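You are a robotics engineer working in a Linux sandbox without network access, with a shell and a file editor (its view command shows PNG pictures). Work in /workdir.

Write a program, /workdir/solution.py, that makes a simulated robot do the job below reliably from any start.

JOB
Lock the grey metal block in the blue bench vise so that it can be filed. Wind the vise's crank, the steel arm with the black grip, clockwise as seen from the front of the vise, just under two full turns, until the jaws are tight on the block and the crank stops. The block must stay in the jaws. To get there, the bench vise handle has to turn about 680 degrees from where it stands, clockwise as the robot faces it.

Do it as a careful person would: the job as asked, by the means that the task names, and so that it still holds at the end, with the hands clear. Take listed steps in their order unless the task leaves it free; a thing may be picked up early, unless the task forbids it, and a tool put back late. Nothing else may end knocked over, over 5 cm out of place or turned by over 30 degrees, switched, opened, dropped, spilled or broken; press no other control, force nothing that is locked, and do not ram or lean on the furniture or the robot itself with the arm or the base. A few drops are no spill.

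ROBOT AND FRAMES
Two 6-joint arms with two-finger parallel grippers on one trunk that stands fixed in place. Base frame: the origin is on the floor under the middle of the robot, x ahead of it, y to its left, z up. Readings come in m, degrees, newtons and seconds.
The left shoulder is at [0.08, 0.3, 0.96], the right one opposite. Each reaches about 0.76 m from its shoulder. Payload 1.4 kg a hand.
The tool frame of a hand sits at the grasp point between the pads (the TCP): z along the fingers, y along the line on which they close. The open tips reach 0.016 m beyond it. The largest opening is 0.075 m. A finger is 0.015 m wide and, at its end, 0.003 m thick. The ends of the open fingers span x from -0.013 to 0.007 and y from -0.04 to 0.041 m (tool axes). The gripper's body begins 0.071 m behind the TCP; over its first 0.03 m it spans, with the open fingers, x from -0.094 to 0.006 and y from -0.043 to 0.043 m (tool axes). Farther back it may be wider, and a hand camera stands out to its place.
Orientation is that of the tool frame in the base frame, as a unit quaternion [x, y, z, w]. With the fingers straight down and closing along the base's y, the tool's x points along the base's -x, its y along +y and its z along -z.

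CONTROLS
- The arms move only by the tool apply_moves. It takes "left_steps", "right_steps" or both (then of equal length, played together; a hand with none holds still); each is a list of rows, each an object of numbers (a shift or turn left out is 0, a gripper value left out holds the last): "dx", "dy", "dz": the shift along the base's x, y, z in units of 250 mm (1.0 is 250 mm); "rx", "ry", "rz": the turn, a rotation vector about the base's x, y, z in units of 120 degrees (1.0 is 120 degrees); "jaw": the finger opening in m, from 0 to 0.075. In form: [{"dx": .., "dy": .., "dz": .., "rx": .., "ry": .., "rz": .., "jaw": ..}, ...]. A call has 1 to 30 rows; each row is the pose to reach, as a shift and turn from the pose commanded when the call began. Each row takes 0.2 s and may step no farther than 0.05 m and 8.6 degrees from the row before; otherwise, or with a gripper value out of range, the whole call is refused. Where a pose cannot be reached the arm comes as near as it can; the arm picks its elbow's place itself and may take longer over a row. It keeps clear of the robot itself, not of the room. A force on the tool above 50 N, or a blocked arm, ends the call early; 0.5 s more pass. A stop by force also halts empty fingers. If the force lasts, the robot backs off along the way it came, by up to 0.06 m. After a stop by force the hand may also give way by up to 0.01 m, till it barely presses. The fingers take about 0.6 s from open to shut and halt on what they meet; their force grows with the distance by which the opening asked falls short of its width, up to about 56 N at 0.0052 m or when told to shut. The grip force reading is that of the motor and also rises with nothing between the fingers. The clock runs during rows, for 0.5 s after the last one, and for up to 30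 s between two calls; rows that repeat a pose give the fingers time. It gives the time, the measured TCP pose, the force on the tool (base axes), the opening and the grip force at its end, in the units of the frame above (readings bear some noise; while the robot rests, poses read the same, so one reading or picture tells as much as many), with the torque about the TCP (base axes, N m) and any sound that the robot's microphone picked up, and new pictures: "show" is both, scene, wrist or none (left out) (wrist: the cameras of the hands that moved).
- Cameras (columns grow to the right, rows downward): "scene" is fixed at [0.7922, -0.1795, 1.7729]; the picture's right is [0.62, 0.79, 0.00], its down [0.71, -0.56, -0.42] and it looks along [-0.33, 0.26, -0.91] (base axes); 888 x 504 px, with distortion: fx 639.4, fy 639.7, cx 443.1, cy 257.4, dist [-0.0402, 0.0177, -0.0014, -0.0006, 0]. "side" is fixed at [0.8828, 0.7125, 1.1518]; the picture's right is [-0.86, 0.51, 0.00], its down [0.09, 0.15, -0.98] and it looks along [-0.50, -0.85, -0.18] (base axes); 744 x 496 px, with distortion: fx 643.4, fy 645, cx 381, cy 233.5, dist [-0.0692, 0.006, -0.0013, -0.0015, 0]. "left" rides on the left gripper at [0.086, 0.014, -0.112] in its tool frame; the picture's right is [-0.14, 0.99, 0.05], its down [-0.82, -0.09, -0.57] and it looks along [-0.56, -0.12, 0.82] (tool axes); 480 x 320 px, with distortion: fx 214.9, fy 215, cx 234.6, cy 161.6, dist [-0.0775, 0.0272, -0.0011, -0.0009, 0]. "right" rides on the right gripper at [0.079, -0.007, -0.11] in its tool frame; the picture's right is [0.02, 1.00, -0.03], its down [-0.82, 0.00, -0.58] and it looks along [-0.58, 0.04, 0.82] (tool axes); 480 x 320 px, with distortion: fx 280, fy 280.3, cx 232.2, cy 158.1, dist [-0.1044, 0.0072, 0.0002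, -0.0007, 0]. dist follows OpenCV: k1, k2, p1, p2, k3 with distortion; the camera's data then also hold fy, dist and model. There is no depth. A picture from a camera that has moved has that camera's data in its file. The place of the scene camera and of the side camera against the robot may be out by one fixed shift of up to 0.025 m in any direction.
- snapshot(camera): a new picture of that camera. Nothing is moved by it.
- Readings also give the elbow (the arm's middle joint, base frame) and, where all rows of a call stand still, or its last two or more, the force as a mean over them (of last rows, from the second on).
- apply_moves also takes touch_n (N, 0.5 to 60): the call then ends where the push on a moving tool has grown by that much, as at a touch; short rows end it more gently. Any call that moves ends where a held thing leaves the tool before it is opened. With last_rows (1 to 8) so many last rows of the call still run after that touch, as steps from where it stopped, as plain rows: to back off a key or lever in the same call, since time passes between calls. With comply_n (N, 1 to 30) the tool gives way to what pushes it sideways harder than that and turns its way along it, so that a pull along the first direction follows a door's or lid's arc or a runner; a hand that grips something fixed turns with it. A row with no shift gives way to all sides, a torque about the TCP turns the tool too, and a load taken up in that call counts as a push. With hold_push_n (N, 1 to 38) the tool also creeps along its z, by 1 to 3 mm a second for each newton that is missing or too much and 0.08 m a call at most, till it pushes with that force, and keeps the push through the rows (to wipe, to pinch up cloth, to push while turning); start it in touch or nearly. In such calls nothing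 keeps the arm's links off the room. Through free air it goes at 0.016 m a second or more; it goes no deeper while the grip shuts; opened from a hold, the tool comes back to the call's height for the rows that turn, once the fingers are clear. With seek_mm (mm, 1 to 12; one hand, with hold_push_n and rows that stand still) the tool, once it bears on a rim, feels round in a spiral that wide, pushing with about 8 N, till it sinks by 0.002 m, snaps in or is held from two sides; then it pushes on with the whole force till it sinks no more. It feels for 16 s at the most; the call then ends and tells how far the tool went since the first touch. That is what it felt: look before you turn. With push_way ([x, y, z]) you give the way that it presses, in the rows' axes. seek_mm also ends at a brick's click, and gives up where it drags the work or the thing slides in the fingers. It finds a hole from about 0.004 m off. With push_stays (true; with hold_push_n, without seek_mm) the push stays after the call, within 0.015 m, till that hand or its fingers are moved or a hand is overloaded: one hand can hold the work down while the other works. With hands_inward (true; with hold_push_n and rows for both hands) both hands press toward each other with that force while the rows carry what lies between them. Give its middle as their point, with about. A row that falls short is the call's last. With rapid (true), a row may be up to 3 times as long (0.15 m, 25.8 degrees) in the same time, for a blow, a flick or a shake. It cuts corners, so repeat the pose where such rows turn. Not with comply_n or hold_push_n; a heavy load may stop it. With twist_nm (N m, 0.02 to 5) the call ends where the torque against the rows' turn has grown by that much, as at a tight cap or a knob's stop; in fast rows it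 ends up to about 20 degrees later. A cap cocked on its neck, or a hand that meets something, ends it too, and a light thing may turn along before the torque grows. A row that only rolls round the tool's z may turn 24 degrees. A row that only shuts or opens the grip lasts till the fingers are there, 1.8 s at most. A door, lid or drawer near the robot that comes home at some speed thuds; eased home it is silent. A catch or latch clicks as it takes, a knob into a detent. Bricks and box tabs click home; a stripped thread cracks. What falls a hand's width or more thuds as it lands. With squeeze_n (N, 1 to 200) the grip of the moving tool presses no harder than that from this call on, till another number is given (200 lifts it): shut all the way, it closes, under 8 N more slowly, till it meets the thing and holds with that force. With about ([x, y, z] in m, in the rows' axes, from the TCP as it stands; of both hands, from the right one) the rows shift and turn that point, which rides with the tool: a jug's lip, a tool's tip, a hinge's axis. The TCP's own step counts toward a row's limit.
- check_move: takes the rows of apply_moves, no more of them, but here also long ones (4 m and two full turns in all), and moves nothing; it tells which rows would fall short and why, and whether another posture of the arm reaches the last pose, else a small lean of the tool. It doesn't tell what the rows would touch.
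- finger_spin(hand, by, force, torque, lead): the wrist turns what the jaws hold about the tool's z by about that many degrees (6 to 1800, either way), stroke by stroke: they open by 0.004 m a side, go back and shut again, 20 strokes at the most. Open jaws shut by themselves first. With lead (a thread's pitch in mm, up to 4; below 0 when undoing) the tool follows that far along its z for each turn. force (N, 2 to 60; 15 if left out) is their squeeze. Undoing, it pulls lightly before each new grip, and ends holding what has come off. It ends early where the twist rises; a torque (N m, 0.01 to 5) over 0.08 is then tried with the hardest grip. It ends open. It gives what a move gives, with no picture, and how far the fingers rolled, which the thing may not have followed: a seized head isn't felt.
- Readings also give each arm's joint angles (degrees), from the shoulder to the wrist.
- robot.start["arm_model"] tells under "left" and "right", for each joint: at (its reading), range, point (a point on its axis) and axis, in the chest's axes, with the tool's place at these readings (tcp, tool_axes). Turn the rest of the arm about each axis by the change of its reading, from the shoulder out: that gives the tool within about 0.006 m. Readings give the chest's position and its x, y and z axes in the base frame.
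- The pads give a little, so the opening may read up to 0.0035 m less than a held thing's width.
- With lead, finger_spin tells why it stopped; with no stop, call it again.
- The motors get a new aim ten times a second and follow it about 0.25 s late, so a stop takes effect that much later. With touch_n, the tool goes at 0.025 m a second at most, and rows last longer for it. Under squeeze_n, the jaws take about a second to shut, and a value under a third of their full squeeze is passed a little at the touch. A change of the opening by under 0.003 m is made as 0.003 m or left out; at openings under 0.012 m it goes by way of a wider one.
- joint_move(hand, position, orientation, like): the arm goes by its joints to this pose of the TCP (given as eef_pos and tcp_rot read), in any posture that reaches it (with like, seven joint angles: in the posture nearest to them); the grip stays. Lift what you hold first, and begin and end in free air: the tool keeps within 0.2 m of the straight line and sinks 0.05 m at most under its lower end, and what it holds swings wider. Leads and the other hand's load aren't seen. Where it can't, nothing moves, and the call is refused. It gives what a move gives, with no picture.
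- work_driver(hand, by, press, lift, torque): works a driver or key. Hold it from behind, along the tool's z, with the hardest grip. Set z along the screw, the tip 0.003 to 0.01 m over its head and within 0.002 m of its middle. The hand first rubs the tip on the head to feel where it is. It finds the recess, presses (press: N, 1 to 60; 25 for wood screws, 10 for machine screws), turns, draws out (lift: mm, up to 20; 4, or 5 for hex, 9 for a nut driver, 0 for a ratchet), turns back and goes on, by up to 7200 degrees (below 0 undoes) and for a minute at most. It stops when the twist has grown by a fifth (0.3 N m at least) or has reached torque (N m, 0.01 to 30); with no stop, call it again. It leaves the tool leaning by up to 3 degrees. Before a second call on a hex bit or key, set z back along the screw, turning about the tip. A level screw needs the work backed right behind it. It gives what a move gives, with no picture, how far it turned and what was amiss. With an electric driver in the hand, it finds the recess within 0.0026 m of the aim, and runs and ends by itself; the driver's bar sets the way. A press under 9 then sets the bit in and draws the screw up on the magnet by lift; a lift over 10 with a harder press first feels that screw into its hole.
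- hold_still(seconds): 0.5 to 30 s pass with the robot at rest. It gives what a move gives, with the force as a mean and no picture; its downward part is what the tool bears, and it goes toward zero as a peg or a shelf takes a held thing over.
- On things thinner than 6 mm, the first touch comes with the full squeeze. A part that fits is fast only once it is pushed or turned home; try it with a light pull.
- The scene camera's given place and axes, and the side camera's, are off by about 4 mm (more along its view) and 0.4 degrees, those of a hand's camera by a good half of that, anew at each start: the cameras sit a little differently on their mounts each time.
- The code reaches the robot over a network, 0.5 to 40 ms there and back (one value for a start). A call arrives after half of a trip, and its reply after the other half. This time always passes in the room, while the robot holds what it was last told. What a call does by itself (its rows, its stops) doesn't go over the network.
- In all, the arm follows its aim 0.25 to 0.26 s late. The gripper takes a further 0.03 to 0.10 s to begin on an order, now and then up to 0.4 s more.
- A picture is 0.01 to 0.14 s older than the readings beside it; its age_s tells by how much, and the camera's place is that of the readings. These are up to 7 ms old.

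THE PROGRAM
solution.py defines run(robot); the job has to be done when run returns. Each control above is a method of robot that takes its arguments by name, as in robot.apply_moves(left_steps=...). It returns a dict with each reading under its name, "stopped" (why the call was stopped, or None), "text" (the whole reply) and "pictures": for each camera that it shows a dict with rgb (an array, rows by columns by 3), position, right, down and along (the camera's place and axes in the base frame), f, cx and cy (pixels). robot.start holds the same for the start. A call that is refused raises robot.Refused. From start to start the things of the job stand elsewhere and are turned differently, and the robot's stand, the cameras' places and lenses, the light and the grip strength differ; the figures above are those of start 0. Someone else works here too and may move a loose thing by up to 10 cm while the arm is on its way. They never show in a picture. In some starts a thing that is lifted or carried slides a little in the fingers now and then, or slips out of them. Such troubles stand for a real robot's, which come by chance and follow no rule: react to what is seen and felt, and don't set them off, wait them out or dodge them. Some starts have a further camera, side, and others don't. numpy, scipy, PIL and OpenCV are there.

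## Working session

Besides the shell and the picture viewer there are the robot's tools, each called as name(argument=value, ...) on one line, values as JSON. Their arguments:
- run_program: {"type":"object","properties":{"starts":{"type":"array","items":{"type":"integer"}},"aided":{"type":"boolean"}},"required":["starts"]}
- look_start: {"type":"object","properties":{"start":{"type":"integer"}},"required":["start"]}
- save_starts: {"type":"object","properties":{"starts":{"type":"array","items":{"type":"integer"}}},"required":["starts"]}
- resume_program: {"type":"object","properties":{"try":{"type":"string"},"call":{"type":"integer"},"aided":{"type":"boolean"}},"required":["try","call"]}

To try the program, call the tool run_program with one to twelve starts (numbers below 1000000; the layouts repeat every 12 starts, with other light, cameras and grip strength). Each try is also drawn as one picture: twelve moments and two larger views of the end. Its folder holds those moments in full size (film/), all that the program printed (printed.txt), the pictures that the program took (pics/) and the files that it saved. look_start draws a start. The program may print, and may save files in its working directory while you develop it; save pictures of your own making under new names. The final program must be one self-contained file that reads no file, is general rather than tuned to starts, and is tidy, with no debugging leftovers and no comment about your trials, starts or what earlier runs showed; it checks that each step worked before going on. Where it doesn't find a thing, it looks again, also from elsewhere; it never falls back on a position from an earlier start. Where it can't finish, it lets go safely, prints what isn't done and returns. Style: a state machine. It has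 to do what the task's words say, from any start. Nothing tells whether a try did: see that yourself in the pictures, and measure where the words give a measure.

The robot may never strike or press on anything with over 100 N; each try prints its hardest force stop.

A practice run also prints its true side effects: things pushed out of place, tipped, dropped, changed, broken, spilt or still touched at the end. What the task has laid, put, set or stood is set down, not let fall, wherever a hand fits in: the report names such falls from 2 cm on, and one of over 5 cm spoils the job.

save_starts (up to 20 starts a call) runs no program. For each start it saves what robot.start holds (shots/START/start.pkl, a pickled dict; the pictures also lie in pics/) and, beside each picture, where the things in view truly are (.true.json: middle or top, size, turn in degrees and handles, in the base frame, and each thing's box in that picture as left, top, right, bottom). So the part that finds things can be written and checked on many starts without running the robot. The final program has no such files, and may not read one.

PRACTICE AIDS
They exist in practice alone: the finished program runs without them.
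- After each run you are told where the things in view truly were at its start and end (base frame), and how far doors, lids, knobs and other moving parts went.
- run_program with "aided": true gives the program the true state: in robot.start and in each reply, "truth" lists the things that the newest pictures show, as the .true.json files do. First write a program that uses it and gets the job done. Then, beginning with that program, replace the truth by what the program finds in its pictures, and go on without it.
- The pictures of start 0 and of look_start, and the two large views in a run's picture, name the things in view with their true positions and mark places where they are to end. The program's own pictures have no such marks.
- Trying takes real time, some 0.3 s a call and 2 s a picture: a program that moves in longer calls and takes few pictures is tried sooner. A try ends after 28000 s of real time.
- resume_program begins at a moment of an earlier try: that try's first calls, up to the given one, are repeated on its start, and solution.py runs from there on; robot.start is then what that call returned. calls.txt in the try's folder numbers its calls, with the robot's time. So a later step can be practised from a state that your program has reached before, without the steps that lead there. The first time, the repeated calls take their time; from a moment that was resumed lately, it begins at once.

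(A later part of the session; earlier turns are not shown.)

View /workdir/runs/027_start250001/film.png

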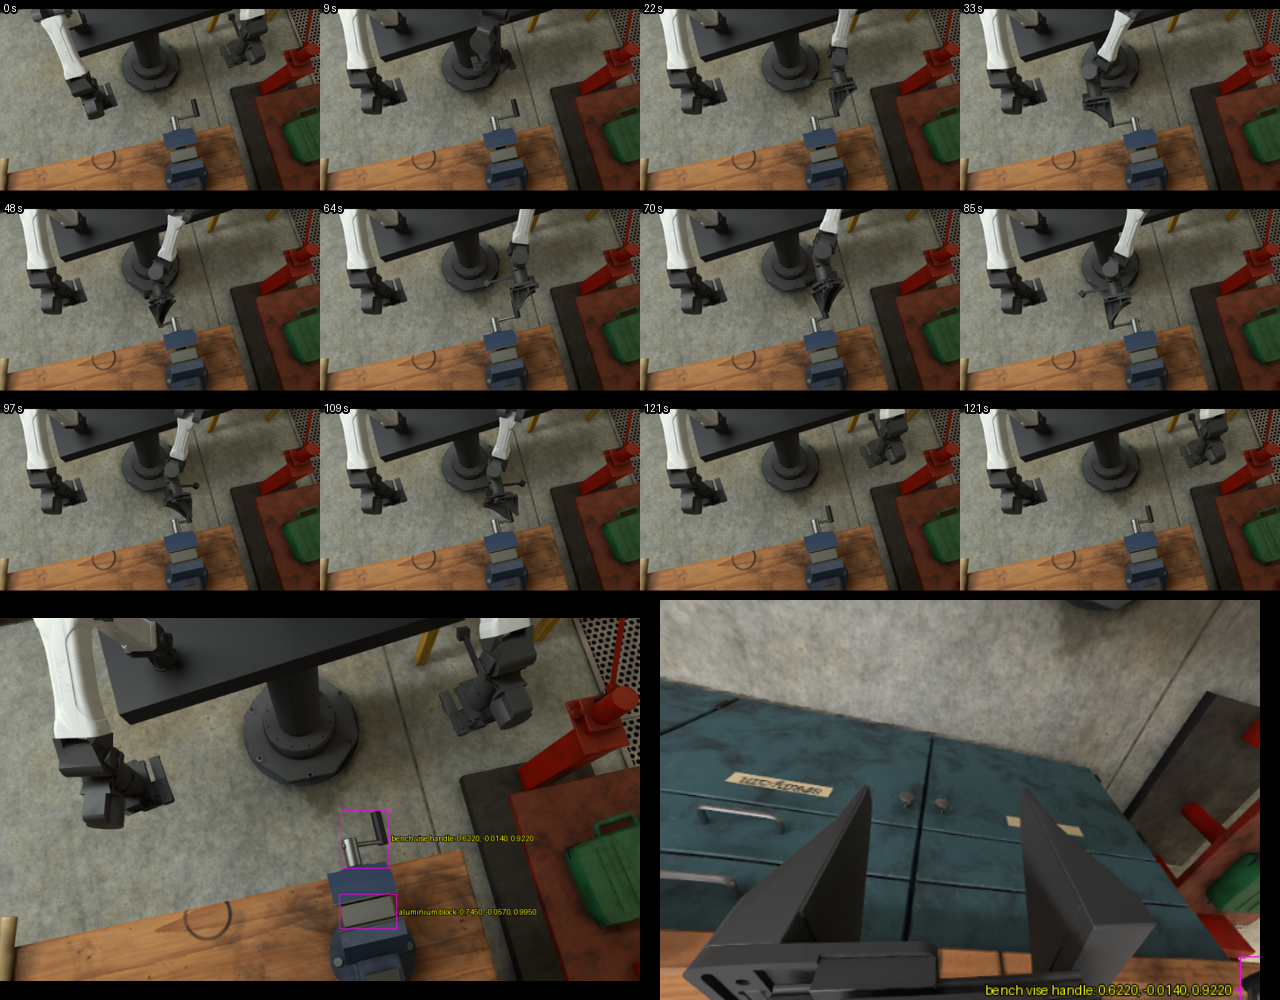

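```bash
cd /workdir && cmp solution.py dev/sol.py && echo "final file in place"; grep -l "Trying again\|Not done" runs/02[67]_*/printed.txt | wc -l; ls runs/027_start250001; tail -12 runs/027_start250001/calls.txt | cut -c1-200; echo "blocked:"; grep -il "blocked" runs/02[67]_*/calls.txt | wc -l
```

```text
final file in place
0
calls.txt
film
film.png
pics
printed.txt
solution.py
61 101.0 s apply_moves
62 102.3 s apply_moves
63 103.7 s apply_moves
64 104.4 s apply_moves
65 107.6 s apply_moves
66 108.9 s apply_moves
67 110.7 s apply_moves
68 114.0 s apply_moves
69 114.8 s joint_move
70 114.8 s snapshot
71 121.3 s apply_moves
72 121.3 s snapshot
blocked:
0
```

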